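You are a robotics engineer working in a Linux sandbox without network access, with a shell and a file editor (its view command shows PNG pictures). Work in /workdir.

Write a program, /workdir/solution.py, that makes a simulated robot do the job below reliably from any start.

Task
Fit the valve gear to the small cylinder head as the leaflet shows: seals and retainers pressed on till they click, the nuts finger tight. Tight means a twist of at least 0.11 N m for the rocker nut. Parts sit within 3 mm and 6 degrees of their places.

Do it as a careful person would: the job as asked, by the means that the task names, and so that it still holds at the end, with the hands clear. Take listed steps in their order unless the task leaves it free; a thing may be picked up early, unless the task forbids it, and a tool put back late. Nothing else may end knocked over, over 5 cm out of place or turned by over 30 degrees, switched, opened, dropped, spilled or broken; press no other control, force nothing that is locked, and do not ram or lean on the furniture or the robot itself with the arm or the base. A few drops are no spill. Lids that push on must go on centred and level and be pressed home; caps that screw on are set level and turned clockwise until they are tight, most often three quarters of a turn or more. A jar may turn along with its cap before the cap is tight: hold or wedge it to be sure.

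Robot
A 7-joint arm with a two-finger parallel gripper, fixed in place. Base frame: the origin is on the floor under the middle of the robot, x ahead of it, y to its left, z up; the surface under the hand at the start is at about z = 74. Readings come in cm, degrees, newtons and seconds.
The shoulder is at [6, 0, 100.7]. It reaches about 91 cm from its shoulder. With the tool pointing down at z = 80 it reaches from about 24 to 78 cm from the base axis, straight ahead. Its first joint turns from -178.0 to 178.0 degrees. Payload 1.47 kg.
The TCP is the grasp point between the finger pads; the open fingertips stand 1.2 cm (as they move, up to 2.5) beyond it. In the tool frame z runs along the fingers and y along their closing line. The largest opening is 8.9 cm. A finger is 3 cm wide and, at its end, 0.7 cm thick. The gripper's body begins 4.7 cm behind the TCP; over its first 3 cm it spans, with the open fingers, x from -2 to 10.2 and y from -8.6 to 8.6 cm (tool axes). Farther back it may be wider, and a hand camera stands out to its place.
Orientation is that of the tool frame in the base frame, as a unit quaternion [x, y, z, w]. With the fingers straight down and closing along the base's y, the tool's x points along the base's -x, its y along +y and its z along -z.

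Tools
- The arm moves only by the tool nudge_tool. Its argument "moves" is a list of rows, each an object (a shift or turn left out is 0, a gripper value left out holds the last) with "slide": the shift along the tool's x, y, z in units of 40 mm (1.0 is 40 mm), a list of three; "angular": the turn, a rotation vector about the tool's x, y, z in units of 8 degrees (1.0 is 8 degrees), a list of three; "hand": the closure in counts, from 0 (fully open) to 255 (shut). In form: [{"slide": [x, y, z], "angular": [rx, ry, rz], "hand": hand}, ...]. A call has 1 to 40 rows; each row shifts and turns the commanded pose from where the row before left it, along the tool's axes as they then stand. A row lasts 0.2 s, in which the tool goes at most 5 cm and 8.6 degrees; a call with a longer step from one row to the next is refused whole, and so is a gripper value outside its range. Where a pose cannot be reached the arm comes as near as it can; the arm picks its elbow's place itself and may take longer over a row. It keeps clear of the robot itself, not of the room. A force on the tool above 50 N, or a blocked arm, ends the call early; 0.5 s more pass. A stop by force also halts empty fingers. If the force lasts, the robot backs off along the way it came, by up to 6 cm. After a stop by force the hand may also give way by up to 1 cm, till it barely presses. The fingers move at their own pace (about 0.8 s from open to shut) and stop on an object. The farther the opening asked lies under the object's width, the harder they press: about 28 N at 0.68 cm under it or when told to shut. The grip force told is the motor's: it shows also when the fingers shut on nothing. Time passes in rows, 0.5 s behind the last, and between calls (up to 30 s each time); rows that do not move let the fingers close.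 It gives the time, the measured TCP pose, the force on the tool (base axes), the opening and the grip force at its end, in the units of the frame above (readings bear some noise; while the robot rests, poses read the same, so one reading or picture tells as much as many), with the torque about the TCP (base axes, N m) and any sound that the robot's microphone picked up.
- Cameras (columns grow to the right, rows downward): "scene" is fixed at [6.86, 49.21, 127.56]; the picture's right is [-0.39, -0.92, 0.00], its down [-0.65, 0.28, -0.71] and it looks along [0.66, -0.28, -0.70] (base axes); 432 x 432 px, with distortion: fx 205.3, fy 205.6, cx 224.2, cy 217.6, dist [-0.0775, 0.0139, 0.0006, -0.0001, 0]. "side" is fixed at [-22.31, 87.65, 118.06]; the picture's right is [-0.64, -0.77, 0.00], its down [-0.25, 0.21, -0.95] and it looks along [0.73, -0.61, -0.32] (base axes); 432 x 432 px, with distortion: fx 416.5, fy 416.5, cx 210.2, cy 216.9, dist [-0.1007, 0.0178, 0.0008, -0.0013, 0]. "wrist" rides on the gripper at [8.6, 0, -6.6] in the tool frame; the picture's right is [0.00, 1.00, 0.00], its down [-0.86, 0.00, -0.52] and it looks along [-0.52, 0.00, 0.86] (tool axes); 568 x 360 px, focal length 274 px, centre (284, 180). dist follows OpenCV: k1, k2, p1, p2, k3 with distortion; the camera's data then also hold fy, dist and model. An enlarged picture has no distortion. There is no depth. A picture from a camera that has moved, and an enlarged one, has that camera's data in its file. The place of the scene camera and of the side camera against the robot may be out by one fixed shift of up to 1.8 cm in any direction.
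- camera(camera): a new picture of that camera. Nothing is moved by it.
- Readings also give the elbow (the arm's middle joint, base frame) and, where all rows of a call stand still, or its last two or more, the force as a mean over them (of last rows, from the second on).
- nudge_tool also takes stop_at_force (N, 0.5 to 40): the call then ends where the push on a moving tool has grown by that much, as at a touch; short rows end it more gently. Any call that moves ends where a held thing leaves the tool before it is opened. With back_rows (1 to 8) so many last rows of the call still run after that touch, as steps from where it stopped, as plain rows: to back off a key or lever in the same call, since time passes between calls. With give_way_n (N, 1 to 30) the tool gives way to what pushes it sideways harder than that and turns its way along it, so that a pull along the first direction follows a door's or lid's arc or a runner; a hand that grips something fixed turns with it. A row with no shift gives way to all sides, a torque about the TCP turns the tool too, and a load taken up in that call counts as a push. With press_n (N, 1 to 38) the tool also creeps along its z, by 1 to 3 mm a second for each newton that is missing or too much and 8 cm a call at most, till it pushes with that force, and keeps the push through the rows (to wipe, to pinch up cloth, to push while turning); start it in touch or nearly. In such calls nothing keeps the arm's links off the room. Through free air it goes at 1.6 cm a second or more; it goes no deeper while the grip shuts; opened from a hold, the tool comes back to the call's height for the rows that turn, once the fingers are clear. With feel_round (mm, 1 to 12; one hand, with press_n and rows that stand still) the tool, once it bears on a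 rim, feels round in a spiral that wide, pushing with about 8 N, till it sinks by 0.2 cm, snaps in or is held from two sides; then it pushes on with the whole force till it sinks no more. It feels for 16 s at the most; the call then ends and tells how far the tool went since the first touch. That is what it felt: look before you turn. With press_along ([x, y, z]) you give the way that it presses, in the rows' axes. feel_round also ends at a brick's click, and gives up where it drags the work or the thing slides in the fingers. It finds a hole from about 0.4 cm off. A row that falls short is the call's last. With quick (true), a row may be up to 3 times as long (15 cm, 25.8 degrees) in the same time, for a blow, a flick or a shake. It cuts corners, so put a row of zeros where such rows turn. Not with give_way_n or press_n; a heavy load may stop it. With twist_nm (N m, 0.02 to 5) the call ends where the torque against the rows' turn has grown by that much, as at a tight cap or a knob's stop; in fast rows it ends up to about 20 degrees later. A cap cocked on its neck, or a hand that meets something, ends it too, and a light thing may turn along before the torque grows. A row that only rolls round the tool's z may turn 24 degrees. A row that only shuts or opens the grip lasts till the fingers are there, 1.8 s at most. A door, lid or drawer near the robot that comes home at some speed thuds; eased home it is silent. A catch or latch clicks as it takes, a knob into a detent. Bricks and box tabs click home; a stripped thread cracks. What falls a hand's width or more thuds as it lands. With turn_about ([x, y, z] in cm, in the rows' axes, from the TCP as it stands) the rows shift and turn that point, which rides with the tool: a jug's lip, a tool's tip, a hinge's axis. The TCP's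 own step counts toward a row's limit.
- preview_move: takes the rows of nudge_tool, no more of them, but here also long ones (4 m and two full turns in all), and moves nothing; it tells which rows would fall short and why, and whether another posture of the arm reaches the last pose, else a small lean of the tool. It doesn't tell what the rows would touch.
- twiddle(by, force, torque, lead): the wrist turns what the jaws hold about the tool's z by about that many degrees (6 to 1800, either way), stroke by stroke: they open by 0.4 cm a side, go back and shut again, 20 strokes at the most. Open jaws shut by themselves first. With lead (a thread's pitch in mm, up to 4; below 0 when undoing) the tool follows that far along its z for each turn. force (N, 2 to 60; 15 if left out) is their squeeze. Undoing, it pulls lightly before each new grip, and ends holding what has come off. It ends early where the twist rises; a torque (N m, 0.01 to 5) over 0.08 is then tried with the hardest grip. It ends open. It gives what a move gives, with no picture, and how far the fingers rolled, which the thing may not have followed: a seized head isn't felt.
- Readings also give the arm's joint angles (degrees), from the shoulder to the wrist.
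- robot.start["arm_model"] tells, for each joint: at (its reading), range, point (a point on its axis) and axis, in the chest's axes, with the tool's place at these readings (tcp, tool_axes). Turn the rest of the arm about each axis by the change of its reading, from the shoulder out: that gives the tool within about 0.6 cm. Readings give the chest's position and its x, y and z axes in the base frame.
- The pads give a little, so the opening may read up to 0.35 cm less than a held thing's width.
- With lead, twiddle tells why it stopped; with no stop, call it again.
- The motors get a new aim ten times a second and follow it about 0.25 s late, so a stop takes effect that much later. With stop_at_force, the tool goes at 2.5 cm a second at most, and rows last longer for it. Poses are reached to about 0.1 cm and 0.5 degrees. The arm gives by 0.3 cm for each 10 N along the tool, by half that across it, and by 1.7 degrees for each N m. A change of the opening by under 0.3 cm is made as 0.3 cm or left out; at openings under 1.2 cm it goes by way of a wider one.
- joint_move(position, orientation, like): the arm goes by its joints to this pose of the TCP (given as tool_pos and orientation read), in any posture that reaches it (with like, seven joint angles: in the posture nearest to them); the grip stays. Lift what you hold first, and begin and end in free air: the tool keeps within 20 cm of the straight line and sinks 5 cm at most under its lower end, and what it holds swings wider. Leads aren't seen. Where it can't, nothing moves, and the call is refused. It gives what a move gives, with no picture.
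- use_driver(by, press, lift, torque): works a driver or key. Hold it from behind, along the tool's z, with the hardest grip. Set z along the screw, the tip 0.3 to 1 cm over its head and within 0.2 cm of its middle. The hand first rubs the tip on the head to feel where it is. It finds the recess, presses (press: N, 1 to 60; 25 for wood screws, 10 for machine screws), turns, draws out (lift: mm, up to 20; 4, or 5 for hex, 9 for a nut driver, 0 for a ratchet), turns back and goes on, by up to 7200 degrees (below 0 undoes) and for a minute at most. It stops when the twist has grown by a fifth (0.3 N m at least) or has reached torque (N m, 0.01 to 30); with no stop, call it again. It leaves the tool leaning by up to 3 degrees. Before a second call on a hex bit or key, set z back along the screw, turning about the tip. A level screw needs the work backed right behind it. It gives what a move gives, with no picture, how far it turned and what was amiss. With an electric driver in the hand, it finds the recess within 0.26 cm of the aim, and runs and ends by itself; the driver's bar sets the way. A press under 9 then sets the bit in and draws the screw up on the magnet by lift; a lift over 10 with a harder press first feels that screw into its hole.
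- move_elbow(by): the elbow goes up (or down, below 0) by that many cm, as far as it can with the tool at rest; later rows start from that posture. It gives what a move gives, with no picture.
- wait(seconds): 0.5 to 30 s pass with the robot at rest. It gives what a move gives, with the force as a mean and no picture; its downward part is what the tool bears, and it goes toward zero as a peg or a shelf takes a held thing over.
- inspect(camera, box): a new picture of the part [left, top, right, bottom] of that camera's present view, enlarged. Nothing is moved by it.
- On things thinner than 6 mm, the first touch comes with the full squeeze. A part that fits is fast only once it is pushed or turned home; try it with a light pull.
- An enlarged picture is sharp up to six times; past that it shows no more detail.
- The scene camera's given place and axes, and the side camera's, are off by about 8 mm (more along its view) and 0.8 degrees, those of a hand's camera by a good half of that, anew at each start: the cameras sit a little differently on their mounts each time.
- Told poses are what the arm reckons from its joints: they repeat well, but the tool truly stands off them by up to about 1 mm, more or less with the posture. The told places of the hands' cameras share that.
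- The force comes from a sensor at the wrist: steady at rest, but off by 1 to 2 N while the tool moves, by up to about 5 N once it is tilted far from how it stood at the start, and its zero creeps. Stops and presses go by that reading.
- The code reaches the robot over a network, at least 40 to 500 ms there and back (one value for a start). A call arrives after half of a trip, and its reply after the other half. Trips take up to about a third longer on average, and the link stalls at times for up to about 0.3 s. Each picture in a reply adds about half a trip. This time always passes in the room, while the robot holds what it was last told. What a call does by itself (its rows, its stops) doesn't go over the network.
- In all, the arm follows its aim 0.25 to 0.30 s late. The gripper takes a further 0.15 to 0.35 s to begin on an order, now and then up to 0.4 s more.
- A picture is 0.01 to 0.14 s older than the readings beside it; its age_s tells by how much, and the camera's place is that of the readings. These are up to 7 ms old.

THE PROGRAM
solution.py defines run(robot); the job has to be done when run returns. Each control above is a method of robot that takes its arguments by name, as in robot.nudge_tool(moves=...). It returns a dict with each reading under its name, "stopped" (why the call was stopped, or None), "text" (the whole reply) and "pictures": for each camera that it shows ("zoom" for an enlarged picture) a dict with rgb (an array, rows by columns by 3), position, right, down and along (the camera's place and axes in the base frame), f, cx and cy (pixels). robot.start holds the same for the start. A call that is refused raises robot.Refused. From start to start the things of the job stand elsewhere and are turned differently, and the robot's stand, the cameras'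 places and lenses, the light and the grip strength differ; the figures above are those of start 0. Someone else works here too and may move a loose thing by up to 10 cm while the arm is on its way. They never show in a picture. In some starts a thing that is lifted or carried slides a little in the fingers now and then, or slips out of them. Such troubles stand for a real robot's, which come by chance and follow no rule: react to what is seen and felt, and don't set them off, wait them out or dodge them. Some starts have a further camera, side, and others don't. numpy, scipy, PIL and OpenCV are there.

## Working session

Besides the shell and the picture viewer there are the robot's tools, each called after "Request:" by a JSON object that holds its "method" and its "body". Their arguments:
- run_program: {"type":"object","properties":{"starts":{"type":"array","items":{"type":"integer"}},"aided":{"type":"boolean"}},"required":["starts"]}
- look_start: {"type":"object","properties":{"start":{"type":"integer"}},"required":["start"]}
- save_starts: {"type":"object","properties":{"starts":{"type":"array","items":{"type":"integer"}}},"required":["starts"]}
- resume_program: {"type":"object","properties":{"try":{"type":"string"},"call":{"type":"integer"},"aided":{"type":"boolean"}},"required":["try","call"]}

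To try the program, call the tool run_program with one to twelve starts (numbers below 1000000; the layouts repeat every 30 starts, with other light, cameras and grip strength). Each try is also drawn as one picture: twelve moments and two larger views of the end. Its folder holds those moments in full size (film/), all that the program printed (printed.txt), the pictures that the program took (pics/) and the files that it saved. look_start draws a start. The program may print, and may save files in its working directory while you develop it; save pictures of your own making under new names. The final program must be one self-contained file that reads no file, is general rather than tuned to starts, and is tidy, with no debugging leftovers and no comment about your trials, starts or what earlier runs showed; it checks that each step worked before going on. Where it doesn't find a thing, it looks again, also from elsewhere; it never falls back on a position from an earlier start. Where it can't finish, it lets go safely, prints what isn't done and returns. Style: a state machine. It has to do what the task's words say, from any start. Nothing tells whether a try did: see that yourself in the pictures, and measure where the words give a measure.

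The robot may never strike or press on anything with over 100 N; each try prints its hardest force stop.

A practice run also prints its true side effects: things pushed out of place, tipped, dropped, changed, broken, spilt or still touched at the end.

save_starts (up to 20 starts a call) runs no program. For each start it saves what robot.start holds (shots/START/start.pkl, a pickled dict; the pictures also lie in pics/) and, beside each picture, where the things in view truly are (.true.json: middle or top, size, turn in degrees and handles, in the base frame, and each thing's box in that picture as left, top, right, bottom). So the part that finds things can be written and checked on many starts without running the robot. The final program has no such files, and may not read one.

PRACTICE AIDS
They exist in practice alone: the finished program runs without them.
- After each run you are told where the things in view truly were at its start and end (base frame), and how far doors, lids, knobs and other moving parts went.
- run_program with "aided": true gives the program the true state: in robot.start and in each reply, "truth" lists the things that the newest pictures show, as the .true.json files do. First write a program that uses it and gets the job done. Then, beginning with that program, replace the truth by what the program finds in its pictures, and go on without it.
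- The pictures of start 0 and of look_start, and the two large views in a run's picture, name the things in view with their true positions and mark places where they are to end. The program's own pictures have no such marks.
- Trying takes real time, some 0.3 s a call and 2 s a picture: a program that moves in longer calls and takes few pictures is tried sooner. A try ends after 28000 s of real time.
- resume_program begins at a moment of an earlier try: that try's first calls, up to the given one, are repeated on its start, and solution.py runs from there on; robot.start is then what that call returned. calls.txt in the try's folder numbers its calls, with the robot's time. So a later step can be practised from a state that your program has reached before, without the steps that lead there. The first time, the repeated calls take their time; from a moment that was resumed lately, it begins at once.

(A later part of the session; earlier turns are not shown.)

```bash
cd /workdir && ls && wc -l src/* && cat src/m0_base.py src/m1_arm.py
```

```text
ba.py
ba2.py
cal0.pkl
cals.pkl
devlib.py
dv.py
exp.py
gba.py
gba2.py
gba3.py
gobs.pkl
grid.py
montage.py
ov.py
ov2.py
pics
runs
shots
solution.py
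src
start0
stats.py
stats2.py
t_chroma.py
t_close.py
t_close2.py
t_closefit.py
t_dbg.py
t_dims.py
t_head.py
t_leaf.py
t_masks.py
t_mv.py
t_off.py
t_off2.py
t_ortho.py
t_scene.py
v
   44 src/collect.py
  102 src/m0_base.py
  137 src/m1_arm.py
  168 src/m2_head.py
  234 src/m3_parts.py
  159 src/m4_scene.py
  844 total
"""Fits seals, springs, retainers, rocker arms and nuts to a small cylinder head.

Lengths are in cm, angles in degrees, forces in newtons; poses are in the robot's base frame.
"""
import itertools
from dataclasses import dataclass, field

import cv2
import numpy as np
from scipy import ndimage
from scipy.optimize import least_squares
from scipy.spatial.transform import Rotation

UP = np.array([0.0, 0.0, 1.0])
BENCH_Z = 74.0


# ---------------------------------------------------------------------------------------------
# Geometry
# ---------------------------------------------------------------------------------------------

def turn(vector):
    """Rotation matrix of a rotation vector in degrees."""
    return cv2.Rodrigues(np.radians(np.asarray(vector, float)))[0]


def turn_between(a, b):
    """Rotation vector in degrees, in the axes of a, that takes orientation a to b."""
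    return np.degrees(Rotation.from_matrix(a.T @ b).as_rotvec())


def heading(yaw):
    return np.array([np.cos(np.radians(yaw)), np.sin(np.radians(yaw)), 0.0])


def bearing(vector):
    return float(np.degrees(np.arctan2(vector[1], vector[0])))


def wrap(angle, period=360.0):
    return (angle + period / 2) % period - period / 2


def norm(vector):
    return float(np.linalg.norm(vector))


def flat(vector):
    """Length of a vector's horizontal part."""
    return float(np.hypot(vector[0], vector[1]))


def hand_axes(yaw, tilt=0.0):
    """Fingers down with the camera on the side `yaw`; a tilt above 0 swings the fingers that way."""
    return turn([0, 0, yaw + 180]) @ np.diag([-1.0, 1.0, -1.0]) @ turn([0, tilt, 0])


def box(xs, ys, zs):
    """The corners of a box."""
    return np.array(list(itertools.product(xs, ys, zs)), float)


def ring(radius, heights, count=24, phase=0.0, centre=(0.0, 0.0)):
    """Points on circles about a vertical axis."""
    return np.array([radius * heading(phase + 360 * i / count) + [*centre, z]
                     for z in np.atleast_1d(heights) for i in range(count)])


@dataclass
class Pose:
    p: np.ndarray
    R: np.ndarray

    @staticmethod
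    def level(x, y, z, yaw):
        return Pose(np.array([x, y, z], float), turn([0, 0, yaw]))

    def __matmul__(self, other):
        return Pose(self.p + self.R @ other.p, self.R @ other.R)

    def inverse(self):
        return Pose(-self.R.T @ self.p, self.R.T)

    def out(self, points):
        """Points of this frame in the outer frame."""
        return np.asarray(points, float) @ self.R.T + self.p

    def within(self, points):
        """Points of the outer frame in this frame."""
        return (np.asarray(points, float) - self.p) @ self.R

    def shifted(self, shift):
        return Pose(self.p + shift, self.R)

    def toward(self, other, share):
        return Pose(self.p + share * (other.p - self.p), self.R @ turn(share * turn_between(self.R, other.R)))

    @property
    def yaw(self):
        return bearing(self.R[:, 0])


# ---------------------------------------------------------------------------------------------
# The arm
# ---------------------------------------------------------------------------------------------

OPEN = 8.88
CAMERA_MOUNT = Pose(np.array([8.635, 0.0, -6.6]),
                    np.array([[0.0, -0.8553, -0.5182], [1.0, 0.0, 0.0], [0.0, -0.5182, 0.8553]]))


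def tip_reach(width):
    """How far the fingertips stand beyond the TCP at an opening."""
    return np.sqrt(5.5 ** 2 - (width / 2 - 0.895) ** 2) - 3.004


def finger_boxes(width):
    """The two pads and their backings in the tool frame, each as ranges along x, y and z."""
    tip, half = tip_reach(width), width / 2
    return [((-across, across), (side * half, side * (half + thick)), (tip - 4.0, tip - short))
            for side in (1, -1) for across, thick, short in ((1.55, 0.7, 0.0), (0.75, 1.35, 0.8))]


class Kinematics:
    def __init__(self, start):
        model = start["arm_model"]
        chest = np.array(start["chest position"], float)
        self.at = np.array(model["at"], float)
        self.limits = np.array(model["range"], float)
        self.points = np.array(model["point"], float) + chest
        self.axes = np.array(model["axis"], float)
        self.axes /= np.linalg.norm(self.axes, axis=1, keepdims=True)
        self.tool = Pose(np.array(start["tool_pos"], float), Rotation.from_quat(start["orientation"]).as_matrix())
        self.shoulder = self.points[0]

    def forward(self, joints):
        """The tool's pose, and a point on each joint's axis and its direction."""
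        R, t = np.eye(3), np.zeros(3)
        points, axes = np.empty((7, 3)), np.empty((7, 3))
        for i, change in enumerate(np.radians(joints - self.at)):
            points[i], axes[i] = R @ self.points[i] + t, R @ self.axes[i]
            step = cv2.Rodrigues(axes[i] * change)[0]
            R, t = step @ R, step @ (t - points[i]) + points[i]
        return Pose(R @ self.tool.p + t, R @ self.tool.R), points, axes

    def solve(self, pose, seed=None, margin=4.0):
        """Joint angles with the elbow up that reach the pose, or None."""
        low, high = self.limits[:, 0] + margin, self.limits[:, 1] - margin
        if seed is None:
            side = bearing(pose.p - 20 * pose.R[:, 2] - self.shoulder)
            roll = wrap(side - bearing(pose.R[:, 1]) - 90)
            seed = [side, 10, 0, 100, 0, max(15.0, 60 - np.degrees(np.arccos(-pose.R[2, 2]))), roll]
        joints = np.clip(np.array(seed, float), low, high)
        for step in range(60):
            now, points, axes = self.forward(joints)
            error = np.r_[pose.p - now.p, 20 * cv2.Rodrigues(pose.R @ now.R.T)[0].ravel()]
            if norm(error) < 0.03 and step > 5:
                return joints
            jacobian = np.r_[np.cross(axes, now.p - points).T, 20 * axes.T]
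            pull = np.radians([0, 0, -0.3 * joints[2], 0, -0.1 * joints[4], 0, 0]) * (step < 12)
            inverse = jacobian.T @ np.linalg.inv(jacobian @ jacobian.T + np.eye(6))
            change = np.degrees(inverse @ (error - jacobian @ pull) + pull)
            joints = np.clip(joints + change * min(1.0, 20 / max(np.abs(change).max(), 1e-9)), low, high)
        return None


class Arm:
    """Moves the arm and keeps its latest readings and its commanded pose."""

    def __init__(self, robot):
        self.robot = robot
        self.model = Kinematics(robot.start)
        self.reply = robot.start
        self.aim = self.pose
        self.heard = ""

    @property
    def pose(self):
        return Pose(np.array(self.reply["tool_pos"], float), Rotation.from_quat(self.reply["orientation"]).as_matrix())

    @property
    def joints(self):
        return np.array(self.reply["joint angles"], float)

    @property
    def width(self):
        return float(self.reply["width"])

    @property
    def force(self):
        return np.array(self.reply.get("mean force") or self.reply["ft_force"], float)

    @property
    def stopped(self):
        return self.reply.get("stopped") or ""

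    def note(self, reply):
        self.reply = reply
        self.heard += " " + str(reply.get("heard") or "")

    def swing(self, pose, joints):
        """Goes to a pose by the joints; False if the robot refuses or is stopped."""
        try:
            self.note(self.robot.joint_move(position=pose.p.tolist(), like=joints.tolist(),
                                            orientation=Rotation.from_matrix(pose.R).as_quat().tolist()))
        except self.robot.Refused:
            return False
        self.aim = self.pose if self.stopped else pose
        return not self.stopped

    def slide(self, pose, step=4.0, width=None, **options):
        """Goes to a pose in a straight line; False if it is stopped on the way."""
        shift, spin = pose.p - self.aim.p, turn_between(self.aim.R, pose.R)
        count = int(np.clip(np.ceil(max(norm(shift) / step, norm(spin) / 8)), 1, 40))
        rows = [{"slide": ((self.aim.R @ turn(spin * i / count)).T @ shift / count / 4).tolist(),
                 "angular": (spin / count / 8).tolist()} for i in range(count)]
        if width is not None:
            rows[0]["hand"] = self.closure(width)
        self.note(self.robot.nudge_tool(moves=rows, **options))
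        self.aim = self.pose if self.stopped else pose
        return not self.stopped

    def rise(self, height, **options):
        return self.slide(self.aim.shifted(height * UP), **options)

    def rest(self, rows, **options):
        """Rows that stand still: to read the force, or to press."""
        self.note(self.robot.nudge_tool(moves=[{"slide": [0, 0, 0]}] * rows, **options))
        if options:
            self.aim = Pose(self.pose.p, self.aim.R)

    def grip(self, width):
        self.note(self.robot.nudge_tool(moves=[{"hand": self.closure(width)}]))

    @staticmethod
    def closure(width):
        return float(np.clip(255 * (1 - width / OPEN), 0, 255))
```

```bash
cd /workdir && cat src/m2_head.py
```

```text
# ---------------------------------------------------------------------------------------------
# Pictures, the cylinder head and the hand camera's true mounting
# ---------------------------------------------------------------------------------------------

PICTURE = np.array([568, 360])
FOCAL = 274.4

# The head's frame lies in the middle of its deck, x from the valves towards the studs.
DECK_Z = BENCH_Z + 6.55
STATIONS = (-8.7, -2.9, 2.9, 8.7)
PORTS = ("EX", "IN", "IN", "EX")
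STEM_X, STEM_TIP = -2.6, 5.8
STUD_X, STUD_TIP = 1.2, 7.8
HOLES = np.array([(-4.6, y, 0) for y in (-11.3, 0, 11.3)]
                 + [(4.6, y, 0) for y in (-11.3, -5.8, 0, 5.8, 11.3)]
                 + [(3.8, y, 0) for y in STATIONS])
HOLE_RADII = np.array([0.385] * 8 + [0.485] * 4)


def disc(diameter):
    size = max(1, int(diameter) // 2 * 2 + 1)
    return cv2.getStructuringElement(cv2.MORPH_ELLIPSE, (size, size))


class View:
    """A picture of the hand camera. `error` is the shared, estimated fault of its mounting."""

    def __init__(self, picture, tool, width, error):
        self.rgb = np.asarray(picture["rgb"])
        self.grey = self.rgb.astype(np.float32).mean(axis=2)
        self.logs = np.log(cv2.GaussianBlur(self.rgb.astype(np.float32), (0, 0), 0.8) + 10)
        self.size = np.array(self.grey.shape[::-1])
        self.f = float(picture["f"])
        self.centre = np.array([picture["cx"], picture["cy"]], float) - 0.5
        self.tool, self.width, self.error = tool, width, error

    def camera(self, error=None):
        error = self.error if error is None else error
        return self.tool @ CAMERA_MOUNT @ Pose(error[:3], turn(error[3:]))

    def project(self, points, camera=None):
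        local = (camera or self.camera()).within(points)
        return local[..., :2] / np.maximum(local[..., 2:], 0.5) * self.f + self.centre

    def on_level(self, pixels, z):
        """Where the rays through these pixels meet the height z."""
        camera, pixels = self.camera(), np.asarray(pixels, float)
        rays = np.concatenate([(pixels - self.centre) / self.f, np.ones_like(pixels[..., :1])], -1) @ camera.R.T
        return camera.p + rays * (z - camera.p[2]) / np.minimum(rays[..., 2:], -1e-3)

    def scale(self, point):
        """Pixels per cm at a point."""
        return self.f / max(self.camera().within(point)[2], 1.0)

    def shows(self, points, border=2):
        pixels = self.project(points)
        return np.all((pixels >= border) & (pixels <= self.size - 1 - border), axis=-1)

    def sample(self, image, points):
        """Values of an image (of this view's size) at points in space."""
        pixels = self.project(points).astype(np.float32)
        grid = pixels.reshape(-1, pixels.shape[-2], 2)
        values = cv2.remap(np.asarray(image, np.float32), grid[..., 0], grid[..., 1], cv2.INTER_LINEAR)
        return values.reshape(pixels.shape[:-1] + image.shape[2:])


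def level_grid(frame, x_range, y_range, step):
    """Points of a frame's x-y plane; the first index runs along x."""
    x, y = np.meshgrid(np.arange(*x_range, step), np.arange(*y_range, step), indexing="ij")
    return frame.out(np.stack([x, y, np.zeros_like(x)], -1))


def find_circle(view, frame, radius, reach, image=None):
    """The middle of a dark, round spot in a frame's x-y plane within `reach` of its origin, or None."""
    image = view.grey if image is None else image
    step, pixel = 0.05, 1 / view.scale(frame.p)
    half = radius + reach + 0.25
    patch = view.sample(image, level_grid(frame, (-half, half + 0.01), (-half, half + 0.01), step))
    spread = np.hypot(*np.mgrid[-1:1:2j * round(radius / step + 5) + 1j, -1:1:2j * round(radius / step + 5) + 1j])
    spread *= round(radius / step + 5) * step
    inner, outer = (spread < radius) & (spread > 0.4 * radius), (spread > radius) & (spread < radius + 0.2)
    contrast = cv2.matchTemplate(np.log(patch + 15), (outer / outer.sum() - inner / inner.sum()).astype(np.float32),
                                 cv2.TM_CCORR)
    middle = (np.array(np.unravel_index(contrast.argmax(), contrast.shape)) + len(spread) // 2) * step - half
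    angles = np.linspace(0, 2 * np.pi, 32, endpoint=False)
    spokes = np.column_stack([np.cos(angles), np.sin(angles)])
    span = max(0.12, 1.3 * pixel)
    radii = np.linspace(max(radius - span, 0.03), radius + span, 25)
    for _ in range(2):
        points = frame.out(np.pad(middle + spokes[:, None] * radii[:, None], ((0, 0), (0, 0), (0, 1))))
        if not view.shows(points).all():
            return None
        profiles = view.sample(image, points)
        rise = np.diff(profiles, axis=1)
        rise = np.maximum(rise - 0.5 * rise.max(axis=1, keepdims=True), 0) + 1e-9
        edges = rise @ (radii[1:] + radii[:-1]) / 2 / rise.sum(axis=1)
        good = profiles[:, 0] < 0.8 * profiles[:, -1]
        terms = np.column_stack([spokes, np.ones(len(spokes))])
        for _ in range(2):
            if good.mean() < 0.75:
                return None
            circle = np.linalg.lstsq(terms[good], edges[good], rcond=None)[0]
            good &= np.abs(terms @ circle - edges) < 0.025 + 0.3 * pixel
        middle = middle + circle[:2]
    if good.mean() < 0.75 or abs(circle[2] - radius) > 0.05 + 0.4 * pixel:
        return None
    return frame.out([*middle, 0])


def guess_head(view, near, reach, swing):
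    """The likeliest pose of the hole pattern within `reach` and `swing` of a pose, or None."""
    step, edge = 0.2, 64
    half = reach + edge * step
    grid = level_grid(Pose.level(*near.p[:2], DECK_Z, 0), (-half, half), (-half, half), step)
    deck = view.sample(view.grey, grid)
    around = cv2.morphologyEx(deck, cv2.MORPH_CLOSE, disc(1.5 / step))
    spots = np.clip(1 - deck / np.maximum(around, 20), 0, 0.5) * (around > 20)
    spots = cv2.dilate(cv2.GaussianBlur(spots, (0, 0), 1.0), disc(3)) - 1.5 * cv2.GaussianBlur(spots, (0, 0), 5.0)
    best, size = (1.2, None), len(spots) - 2 * edge
    for yaw in near.yaw + np.arange(-swing, swing + 0.1, 1.5):
        shifts = np.rint(HOLES @ turn([0, 0, yaw]).T / step).astype(int) + edge
        score = sum(spots[i:i + size, j:j + size] for i, j, _ in shifts)
        i, j = np.unravel_index(score.argmax(), score.shape)
        if score[i, j] > best[0]:
            best = score[i, j], Pose.level(*grid[i + edge, j + edge], yaw)
    return best[1]


def find_holes(view, head):
    """The numbers and pixels of the deck's holes that a view shows near their expected places."""
    spots = {number: find_circle(view, head.shifted(head.R @ hole), radius, 0.4)
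             for number, (hole, radius) in enumerate(zip(HOLES, HOLE_RADII)) if view.shows(head.out(hole))}
    numbers = [number for number, spot in spots.items() if spot is not None]
    return numbers, np.array([view.project(spots[number]) for number in numbers])


def fit_head(views, head, calibrate=False):
    """The head's pose from its holes, or None; `calibrate` also refines the camera's mounting."""
    error = views[0].error
    seen = []
    for view in views:
        holes = find_holes(view, head)
        if len(holes[0]) < 6:
            holes = max(holes, find_holes(view, guess_head(view, head, 3.0, 3.0) or head), key=lambda h: len(h[0]))
        if len(holes[0]) >= 3:
            seen.append((view, *holes))
    if len(seen) < (3 if calibrate else 1):
        return None

    def misfit(x):
        pose, mounting = Pose.level(*x[:4]), x[4:10] if calibrate else error
        rows = [(x[2:3] - DECK_Z) / 0.04]
        if calibrate:
            rows += [mounting[:3] / 0.5, mounting[3:] / 0.4, x[10:] / 0.03]
        for k, (view, numbers, pixels) in enumerate(seen):
            camera = view.camera(mounting).shifted(x[10 + 3 * k:13 + 3 * k] if calibrate else 0)
            rows.append((view.project(pose.out(HOLES[numbers]), camera) - pixels).ravel() / 0.2)
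        return np.concatenate(rows)

    start = np.r_[head.p, head.yaw, error, np.zeros(3 * len(seen))] if calibrate else np.r_[head.p, head.yaw]
    fit = least_squares(misfit, least_squares(misfit, start).x, loss="soft_l1", f_scale=2.0)
    head = Pose.level(*fit.x[:4])
    if calibrate:
        error[:] = fit.x[4:10]
    off = np.concatenate([np.linalg.norm(view.on_level(pixels, head.p[2]) - head.out(HOLES[numbers]), axis=1)
                          for view, numbers, pixels in seen])
    return head if np.percentile(off, 75) < 0.2 else None
```

```bash
cd /workdir && cat src/m3_parts.py
```

```text
# ---------------------------------------------------------------------------------------------
# The parts, and fitting their shapes to outlines in pictures
# ---------------------------------------------------------------------------------------------

@dataclass(eq=False)
class Grip:
    """A way to hold a resting part: the jaws' line as an angle in the part's level frame."""
    angle: float
    width: float
    offset: float = 0.0
    turns: bool = True


@dataclass(eq=False)
class Stance:
    """A way to rest on a level surface; the look of the part repeats every `period` degrees of yaw."""
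    name: str
    axes: np.ndarray
    period: float
    grips: list


@dataclass(eq=False)
class Kind:
    """A sort of part. Its frame lies at the lower end of its bore, z up as it is to be fitted.

    `rims` are the radii of the round edges on its top face. A mark is (points, other points, their
    normal, whether the two look different); with `by_hue`, light and shade don't count for that.
    """
    name: str
    colour: str
    hull: np.ndarray
    stances: list
    rims: tuple = ()
    marks: tuple = ()
    by_hue: bool = False

    @property
    def height(self):
        return self.hull[:, 2].max()

    def stance(self, name):
        return next(stance for stance in self.stances if stance.name == name)


UPRIGHT, LYING, INVERTED = np.eye(3), turn([0, 90, 0]), turn([180, 0, 0])


def all_round(width, step=15):
    return [Grip(angle, width) for angle in range(0, 180, step)]


def seal(colour):
    return Kind(colour + " seal", colour, np.r_[ring(0.77, (0, 0.85)), ring(0.7, 1.35)],
                [Stance("up", UPRIGHT, 0, all_round(1.55)), Stance("down", INVERTED, 0, all_round(1.55)),
                 Stance("side", LYING, 360, [Grip(90, 1.55), Grip(0, 1.35, turns=False)])],
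                rims=(0.71, 0.33),
                marks=[(ring(0.6, 1.35, 12), ring(0.45, 1.35, 12), UP, False),
                       (ring(0.66, 0, 12), ring(0.45, 0, 12), -UP, True)]
                + [([0.77 * side + 0.65 * UP], [0.77 * side + z * UP], side, z < 0.5)
                   for side in ring(1.0, 0, 12) for z in (0.3, 1.05)])


def rocker():
    arms = np.r_[box([3.03], (-0.65, 0.65), (0.5, 1.35)), box([-4.37], (-0.62, 0.62), (0.2, 1.15))]
    level = [Grip(90, 2.15, turns=False), Grip(0, 7.4, -0.67)]
    faces = [(1.4 * UP, UP), (0.3 * UP, -UP)] + [(0.9 * UP + 0.65 * heading(a), heading(a)) for a in (90, -90)]
    return Kind("rocker arm", "red", np.r_[ring(1.05, (0, 1.6)), arms],
                [Stance("up", UPRIGHT, 360, level), Stance("down", INVERTED, 360, level)]
                + [Stance("side", turn([side, 0, 0]), 360, [Grip(90, 1.6, turns=False), level[1]])
                   for side in (90, -90)],
                rims=(1.06, 0.45), by_hue=True,
                marks=[([spot + [1.6, 0, 0]], [spot + [x, 0, 0]], normal, x > 0 and normal is UP)
                       for spot, normal in faces for x in (2.55, -3.85)])


GREEN_SEAL, YELLOW_SEAL, ROCKER = seal("green"), seal("yellow"), rocker()
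SPRING = Kind("spring", "dark", np.r_[ring(1.27, (0.2, 4.2)), ring(1.0, (0, 4.4))],
              [Stance("up", UPRIGHT, 0, all_round(2.6)), Stance("side", LYING, 180, [Grip(90, 2.6)])],
              rims=(1.28, 1.0))
RETAINER = Kind("retainer", "yellow", np.r_[ring(0.9, 0), ring(1.33, (0.7, 0.9))],
                [Stance("up", UPRIGHT, 0, all_round(2.7)), Stance("down", INVERTED, 0, all_round(2.7))],
                rims=(1.33, 0.58), by_hue=True,
                marks=[(ring(0.78, z, 12), ring(0.46, z, 12), normal, z > 0) for z, normal in ((0.9, UP), (0, -UP))])
NUT = Kind("nut", "dark", ring(0.91, (0, 2.0), 6, 30),
           [Stance("up", UPRIGHT, 60, all_round(1.6, 60)),
            Stance("side", LYING, 180, [Grip(90, 1.85), Grip(0, 2.0, turns=False)])],
           rims=(0.4,),
           marks=[(ring(0.62, z, 6), ring(0.2, z, 6), normal, True) for z, normal in ((2.0, UP), (0, -UP))]
           + [([0.8 * side + 0.25 * UP], [0.8 * side + 1.75 * UP], side, False) for side in ring(1.0, 0, 6)])
KINDS = (GREEN_SEAL, YELLOW_SEAL, SPRING, RETAINER, ROCKER, NUT)
TRAY = Kind("tray", "", box((-9.15, 9.15), (-11.25, 11.25), (0.0, 1.05)), [Stance("up", UPRIGHT, 180, [])])
LEAFLET = Kind("leaflet", "", np.r_[box((0, 26), (-21.1, 21.1), [0]), box([12.6], (-21.1, 21.1), [27])],
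               [Stance("up", UPRIGHT, 180, [])])


@dataclass(eq=False)
class Part:
    """A thing at rest, seen at `scale` pixels a cm; `frame` is level, on its support under its bore's middle."""
    kind: Kind
    stance: Stance
    frame: Pose
    misfit: float = 0.0
    scale: float = 0.0
    tries: int = 0

    @property
    def pose(self):
        axes = self.stance.axes
        middle = axes @ UP * self.kind.height / 2
        return self.frame @ Pose(-middle * [1, 1, 0] - UP * (self.kind.hull @ axes[2]).min(), axes)

    @property
    def hull(self):
        return self.pose.out(self.kind.hull)

    @property
    def middle(self):
        return self.pose.out(UP * self.kind.height / 2)

    def at(self, frame):
        return Part(self.kind, self.stance, frame, self.misfit, self.scale, self.tries)


def colour_masks(rgb, bench_colour):
    """Which pixels have which colour, judged against the bench's so that light and cast drop out."""
    logs = np.log(cv2.GaussianBlur(rgb.astype(np.float32), (0, 0), 0.9) + 6) - np.log(bench_colour + 6)
    red, blue, light = logs[..., 0] - logs[..., 1], logs[..., 2] - logs[..., 1], logs.mean(axis=2)
    masks = {"green": (red < -0.28) & (blue < -0.12),
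             "yellow": (red > 0.2) & (red < 0.75) & (blue < np.interp(light, (0.3, 0.7), (-0.33, -0.1))),
             "red": (red > 0.55) & (blue > -0.33),
             "blue": (blue > 0.38) & (red < 0.1),
             "white": (np.abs(red - 0.27) < 0.1) & (np.abs(blue - 0.07) < 0.09) & (light > -0.3),
             "bench": np.hypot(red, blue) < 0.13}
    seam = ndimage.binary_dilation(masks["blue"], disc(7)) & ndimage.binary_dilation(masks["bench"], disc(7))
    masks["dark"] = ((blue > np.interp(light, (-0.9, -0.3), (0.06, 0.165))) & (blue < 0.36) & (light < 0.3)
                     & (red > np.interp(light, (-1.2, -0.7), (-0.2, 0.08))) & (red < 0.36) & ~(seam & (red < 0.08)))
    return masks


def paint(view, hulls, margin=0.0):
    """The mask of a view's pixels that convex bodies cover, widened by a margin."""
    mask = np.zeros(view.size[::-1], np.uint8)
    for hull in hulls:
        corners = cv2.convexHull(np.clip(view.project(hull), -3000, 3000).astype(np.float32)).round().astype(np.int32)
        cv2.fillConvexPoly(mask, corners, 1)
        if margin:
            cv2.polylines(mask, [corners], True, 1, max(1, round(2 * margin * view.scale(hull.mean(axis=0)))))
    return mask > 0


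DIRECTIONS = ring(1.0, 0, 36)[:, :2]


class Outline:
    """How far a patch of a picture reaches in each direction, and where it may go on unseen."""

    def __init__(self, view, patch, hidden):
        edge = np.concatenate(cv2.findContours(patch.astype(np.uint8), cv2.RETR_EXTERNAL, cv2.CHAIN_APPROX_NONE)[0])
        edge = edge[:, 0]
        reach = edge @ DIRECTIONS.T
        cut = cv2.dilate(hidden.astype(np.uint8), disc(5), borderValue=1)[edge[:, 1], edge[:, 0]] > 0
        self.view, self.middle = view, (edge.min(axis=0) + edge.max(axis=0)) / 2
        self.reach = reach.max(axis=0) + 0.3
        self.whole = reach[cut].max(axis=0, initial=-np.inf) < self.reach - 1.3
        self.camera = view.camera()

    def misfit(self, hull):
        """By how many cm a body's outline overshoots this one in each direction."""
        over = (self.view.project(hull, self.camera) @ DIRECTIONS.T).max(axis=0) - self.reach
        return np.where(self.whole, over, np.minimum(over, 0)) * self.camera.within(hull[0])[2] / self.view.f


def fit_part(part, outlines, give=0.03):
    """The part moved so that it matches the outlines; its height may change by about `give`."""
    shape = part.frame.within(part.hull)

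    def frame(x):
        return Pose.level(*(part.frame.p + x[:3]), part.frame.yaw + 20 * x[3] * bool(part.stance.period))

    def misfit(x):
        hull = frame(x).out(shape)
        return np.concatenate([outline.misfit(hull) for outline in outlines] + [x * [0.005, 0.005, 0.1 / give, 0.005]])

    fit = least_squares(misfit, np.zeros(4), loss="soft_l1", f_scale=0.08, ftol=1e-3, xtol=1e-3, max_nfev=25)
    fitted = part.at(frame(fit.x))
    fitted.scale = max(outline.view.scale(part.frame.p) for outline in outlines)
    fitted.misfit = float(np.sqrt(np.sum(fit.fun ** 2) / max(sum(outline.whole.sum() for outline in outlines), 1)))
    return fitted


def wrong_marks(part, view):
    """The share of the part's visible marks that a view contradicts."""
    pose, votes = part.pose, []
    sight = view.camera().p - part.middle
    for points, others, normal, differs in part.kind.marks:
        points, others = pose.out(points), pose.out(others)
        if pose.R @ normal @ sight > 0.7 * norm(sight) and view.shows(np.r_[points, others]).all():
            change = view.sample(view.logs, points) - view.sample(view.logs, others)
            contrast = np.ptp(change, axis=1) / 2 if part.kind.by_hue else np.abs(change).max(axis=1)
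            votes.append(abs(np.clip(contrast / 0.25 - 0.4, 0, 1).mean() - differs))
    return float(np.mean(votes)) if votes else 0.25


def find_top(view, pose, kind, reach):
    """The pose shifted sideways so that the rims of the top face lie on a view's edges, and how strong these are."""
    step = 0.025
    span, edge = round(reach / step), round(max(kind.rims) / step) + 4
    half = (span + edge + 0.5) * step
    top = pose.shifted(pose.R[:, 2] * kind.height)
    patch = view.sample(view.logs, level_grid(top, (step / 2 - half, half), (step / 2 - half, half), step))
    slopes = np.gradient(cv2.GaussianBlur(patch, (0, 0), 1.0), step, axis=(0, 1))
    score = np.zeros((2 * span + 1, 2 * span + 1))
    for radius, (x, y, _) in itertools.product(kind.rims, ring(1.0, 0, 48)):
        i, j = edge + round(radius * x / step), edge + round(radius * y / step)
        window = np.s_[i:i + len(score), j:j + len(score)]
        score += np.sqrt(np.abs(slopes[0][window] * x + slopes[1][window] * y).max(axis=2)) / 48 / len(kind.rims)
    peak = np.array(np.unravel_index(cv2.GaussianBlur(score, (0, 0), 1.0).argmax(), score.shape))
    return pose.shifted(pose.R[:, :2] @ (peak - span) * step), float(score.max() / np.median(score))


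def recognise(outline, kinds, support):
    """The part of one of these kinds that explains an outline best; `support` gives a ray's foot."""
    view, fits = outline.view, []
    for kind in kinds:
        for stance in kind.stances:
            foot = support(view, outline.middle, kind, stance)
            for yaw in np.arange(0, max(stance.period, 1), 30 if stance.period <= 60 else 60):
                fits.append(fit_part(Part(kind, stance, Pose.level(*foot, yaw)), [outline]))
    least = min(part.misfit for part in fits)
    return min((part for part in fits if part.misfit < least + 0.15),
               key=lambda part: part.misfit + 0.2 * wrong_marks(part, view))
```

```bash
cd /workdir && cat src/m4_scene.py
```

```text
# ---------------------------------------------------------------------------------------------
# What stands on the bench
# ---------------------------------------------------------------------------------------------

TRAY_FLOOR, TRAY_RIM, PEG_SEAT = BENCH_Z + 0.8, BENCH_Z + 1.05, BENCH_Z + 1.27
PEGS = {"blue": [(0.0, y, 0) for y in (-8.1, -2.7, 2.7, 8.1)], "white": [(5.2, y, 0) for y in (-8.1, -2.7, 2.7, 8.1)]}
BENCH_DEPTH = 56.0
HEAD_BODY = box((-5.9, 5.9), (-12.7, 12.7), (-6.6, 0.0))
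HEAD_FOOT = box((-6.2, 6.2), (-13.0, 13.0), (-6.6, -5.6))


def patches(mask, least):
    """The connected patches of a mask that have at least so many pixels."""
    count, labels, stats, _ = cv2.connectedComponentsWithStats(mask.astype(np.uint8))
    return [labels == i for i in range(1, count) if stats[i, cv2.CC_STAT_AREA] >= least]


def tidy(mask, speck, gap):
    """A mask without its specks and with its gaps closed; both sizes in pixels."""
    mask = cv2.morphologyEx(mask.astype(np.uint8), cv2.MORPH_OPEN, disc(speck))
    return ndimage.binary_fill_holes(cv2.morphologyEx(mask, cv2.MORPH_CLOSE, disc(gap), borderValue=0) | mask)


class Scene:
    def __init__(self, head, view):
        self.head = head
        self.bench = Pose.level(*head.p[:2], BENCH_Z, head.yaw)
        around = view.sample(view.rgb, level_grid(self.bench, (-16, 16), (-50, 50), 1.0)).reshape(-1, 3)
        self.bench_colour = np.median(around[around[:, 1] > np.maximum(1.15 * around[:, 0], 0.9 * around[:, 2])], 0)
        self.front, self.sides = -20.0, (-60.0, 60.0)
        self.trays, self.leaflet, self.parts = {}, None, []
        self.stacks = [[] for _ in STATIONS]

    def head_hulls(self):
        hulls = [HEAD_BODY, HEAD_FOOT]
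        for y, stack in zip(STATIONS, self.stacks):
            hulls += [ring(0.95, (0, 2.5), 12, centre=(STEM_X, y)), ring(0.3, (0, STEM_TIP), 8, centre=(STEM_X, y)),
                      ring(1.3, (0, 5.2), 12, centre=(STUD_X, y)), ring(0.4, (0, STUD_TIP), 8, centre=(STUD_X, y))]
            hulls += [seat(kind, y).out(kind.hull) for kind in stack]
        return [self.head.out(hull) for hull in hulls]

    def hidden(self, view):
        """The pixels in which no part on the bench can be made out."""
        top = box((self.front + 0.1, self.front + BENCH_DEPTH), self.sides, [0])
        tiles = [self.bench.out(box((x, x + BENCH_DEPTH / 4), (y, y + np.ptp(self.sides) / 8), [0]))
                 for x in np.linspace(top[0, 0], top[-1, 0], 5)[:-1] for y in np.linspace(*self.sides, 9)[:-1]]
        bodies = self.head_hulls() + [view.tool.out(box(*ranges)) for ranges in finger_boxes(view.width)]
        bodies += [self.leaflet.hull] if self.leaflet else []
        ahead = [tile for tile in tiles if view.camera().within(tile)[:, 2].min() > 1]
        return ~paint(view, ahead) | paint(view, bodies, 0.15)

    def tray_under(self, point, margin=0.0):
        inside = [tray for tray in self.trays.values()
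                  if (np.abs(tray.frame.within(point))[:2] < TRAY.hull[-1, :2] + margin).all()]
        return inside[0] if inside else None

    def pegs(self, colour):
        return self.trays[colour].frame.out(PEGS[colour]) if colour in self.trays else np.zeros((0, 3))

    def foot(self, view, pixel, kind, stance):
        """Where a thing whose middle is seen at a pixel stands."""
        lift = np.ptp(kind.hull @ stance.axes[2]) / 2
        point = view.on_level(pixel, PEG_SEAT + lift)
        if kind is RETAINER and any(flat(point - peg) < 0.8 for peg in self.pegs("blue")):
            return point - lift * UP
        point = view.on_level(pixel, TRAY_FLOOR + lift)
        return (point if self.tray_under(point) else view.on_level(pixel, BENCH_Z + lift)) - lift * UP

    def on_rim(self, part):
        """Whether a part may be propped on a tray's rim or pins."""
        hull = part.hull
        if any(self.tray_under(point, 0.15) for point in hull) and not all(self.tray_under(p, -0.5) for p in hull):
            return True
        outline = cv2.convexHull(hull[:, :2].astype(np.float32))
        return any(cv2.pointPolygonTest(outline, pin[:2].tolist(), True) > -0.3 for pin in self.pegs("white"))

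    def find_furniture(self, views):
        """Measures the bench's edges, the trays and the leaflet in whole pictures."""
        masks = [colour_masks(view.rgb, self.bench_colour) for view in views]
        grid = level_grid(self.bench, (-30, 10), (-75, 75), 0.1)
        green = np.max([view.sample(mask["bench"], grid) for view, mask in zip(views, masks)], axis=0) > 0.5
        rows, columns = np.flatnonzero(green.sum(axis=1) > 400), np.flatnonzero(green.sum(axis=0) > 60)
        if len(rows) and len(columns):
            self.front, self.sides = -30 + 0.1 * rows[0], (-75 + 0.1 * columns[0], -75 + 0.1 * columns[-1])
        self.trays, self.leaflet, found = {}, None, {}
        for view, mask in zip(views, masks):
            hidden = self.hidden(view)
            for colour in ("blue", "white"):
                for patch in patches(tidy(mask[colour] & ~hidden, 3, 1), 150 * view.scale(self.bench.p) ** 2):
                    outline = Outline(view, patch, hidden)
                    spots = self.bench.within(view.on_level(np.argwhere(patch)[:, ::-1], BENCH_Z))
                    kind, middle = (LEAFLET if colour == "white" and spots[:, 0].min() > 4 else TRAY), spots.mean(0)
                    if kind is LEAFLET:
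                        outline.whole &= DIRECTIONS @ view.camera().R[:, :2].T @ -self.bench.R[:, 0] > 0.3
                    fit = fit_part(Part(kind, kind.stances[0], self.bench.shifted(self.bench.R @ middle)), [outline])
                    if outline.whole.mean() > 0.2:
                        found.setdefault("leaflet" if kind is LEAFLET else colour, []).append((fit, outline))
        for name, fits in found.items():
            first = min(fits, key=lambda fit: fit[0].misfit - fit[1].whole.mean())[0]
            thing = fit_part(first, [outline for part, outline in fits if flat(part.frame.p - first.frame.p) < 3])
            if name == "leaflet":
                self.leaflet = thing
            else:
                self.trays[name] = thing

    def detect(self, view):
        """The loose parts in a view, each with its outline."""
        masks, hidden = colour_masks(view.rgb, self.bench_colour), self.hidden(view)
        scale, found = view.scale(view.on_level(view.size / 2, BENCH_Z)), []
        for colour in ("yellow", "red", "green", "dark"):
            kinds = [kind for kind in KINDS if kind.colour == colour]
            mask = tidy(masks[colour] & ~hidden, 3 + 2 * (scale > 35), (0.55 if colour == "dark" else 0.35) * scale)
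            for patch in patches(mask, 0.9 * scale ** 2):
                found += self.explain(view, patch, hidden, kinds)
            hidden = hidden | paint(view, [part.hull for part, _ in found if part.kind in kinds], 0.05)
        return found

    def explain(self, view, patch, hidden, kinds):
        """Reads a patch as one part or, if that fits badly, as two that touch."""
        outline = Outline(view, patch, hidden)
        if outline.whole.mean() < 0.35:
            return []
        best = [(recognise(outline, kinds, self.foot), outline)]
        if best[0][0].misfit < 0.25:
            return best
        pixels = np.argwhere(patch)
        along = (pixels - pixels.mean(axis=0)) @ np.linalg.eigh(np.cov(pixels.T))[1][:, 1]
        for share in (25, 37, 50, 63, 75):
            half = np.zeros_like(patch)
            half[tuple(pixels[along < np.percentile(along, share)].T)] = True
            outlines = [Outline(view, one, hidden | patch & ~one) for one in (half, patch & ~half)]
            pair = [(recognise(outline, kinds, self.foot), outline) for outline in outlines]
            if sum(part.misfit for part, _ in pair) + 0.1 < sum(part.misfit for part, _ in best) + 0.1 * (len(best) - 1):
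                best = pair
        return best

    def update(self, view):
        """Brings the list of loose parts in line with a view; gives what the view shows."""
        found, hidden = self.detect(view), self.hidden(view)
        for known in list(self.parts):
            same = [(part, outline) for part, outline in found
                    if part.kind.colour == known.kind.colour and flat(part.frame.p - known.frame.p) < 1.4]
            if same and same[0][1].whole.mean() < 0.75 and known.misfit < 0.15:
                found[found.index(same[0])] = known, same[0][1]
            elif same:
                same[0][0].tries = known.tries
            if same or (view.shows(known.hull).all() and view.sample(hidden, known.hull).mean() < 0.2):
                self.parts.remove(known)
        self.parts += [part for part, _ in found]
        return found


def seat(kind, y):
    """Where a fitted part sits at the station y, in the head's frame."""
    x, z = {SPRING: (STEM_X, 0.0), RETAINER: (STEM_X, 4.1), ROCKER: (STUD_X, 5.2), NUT: (STUD_X, 6.8)}.get(
        kind, (STEM_X, 1.0))
    return Pose.level(x, y, z, 0)
```

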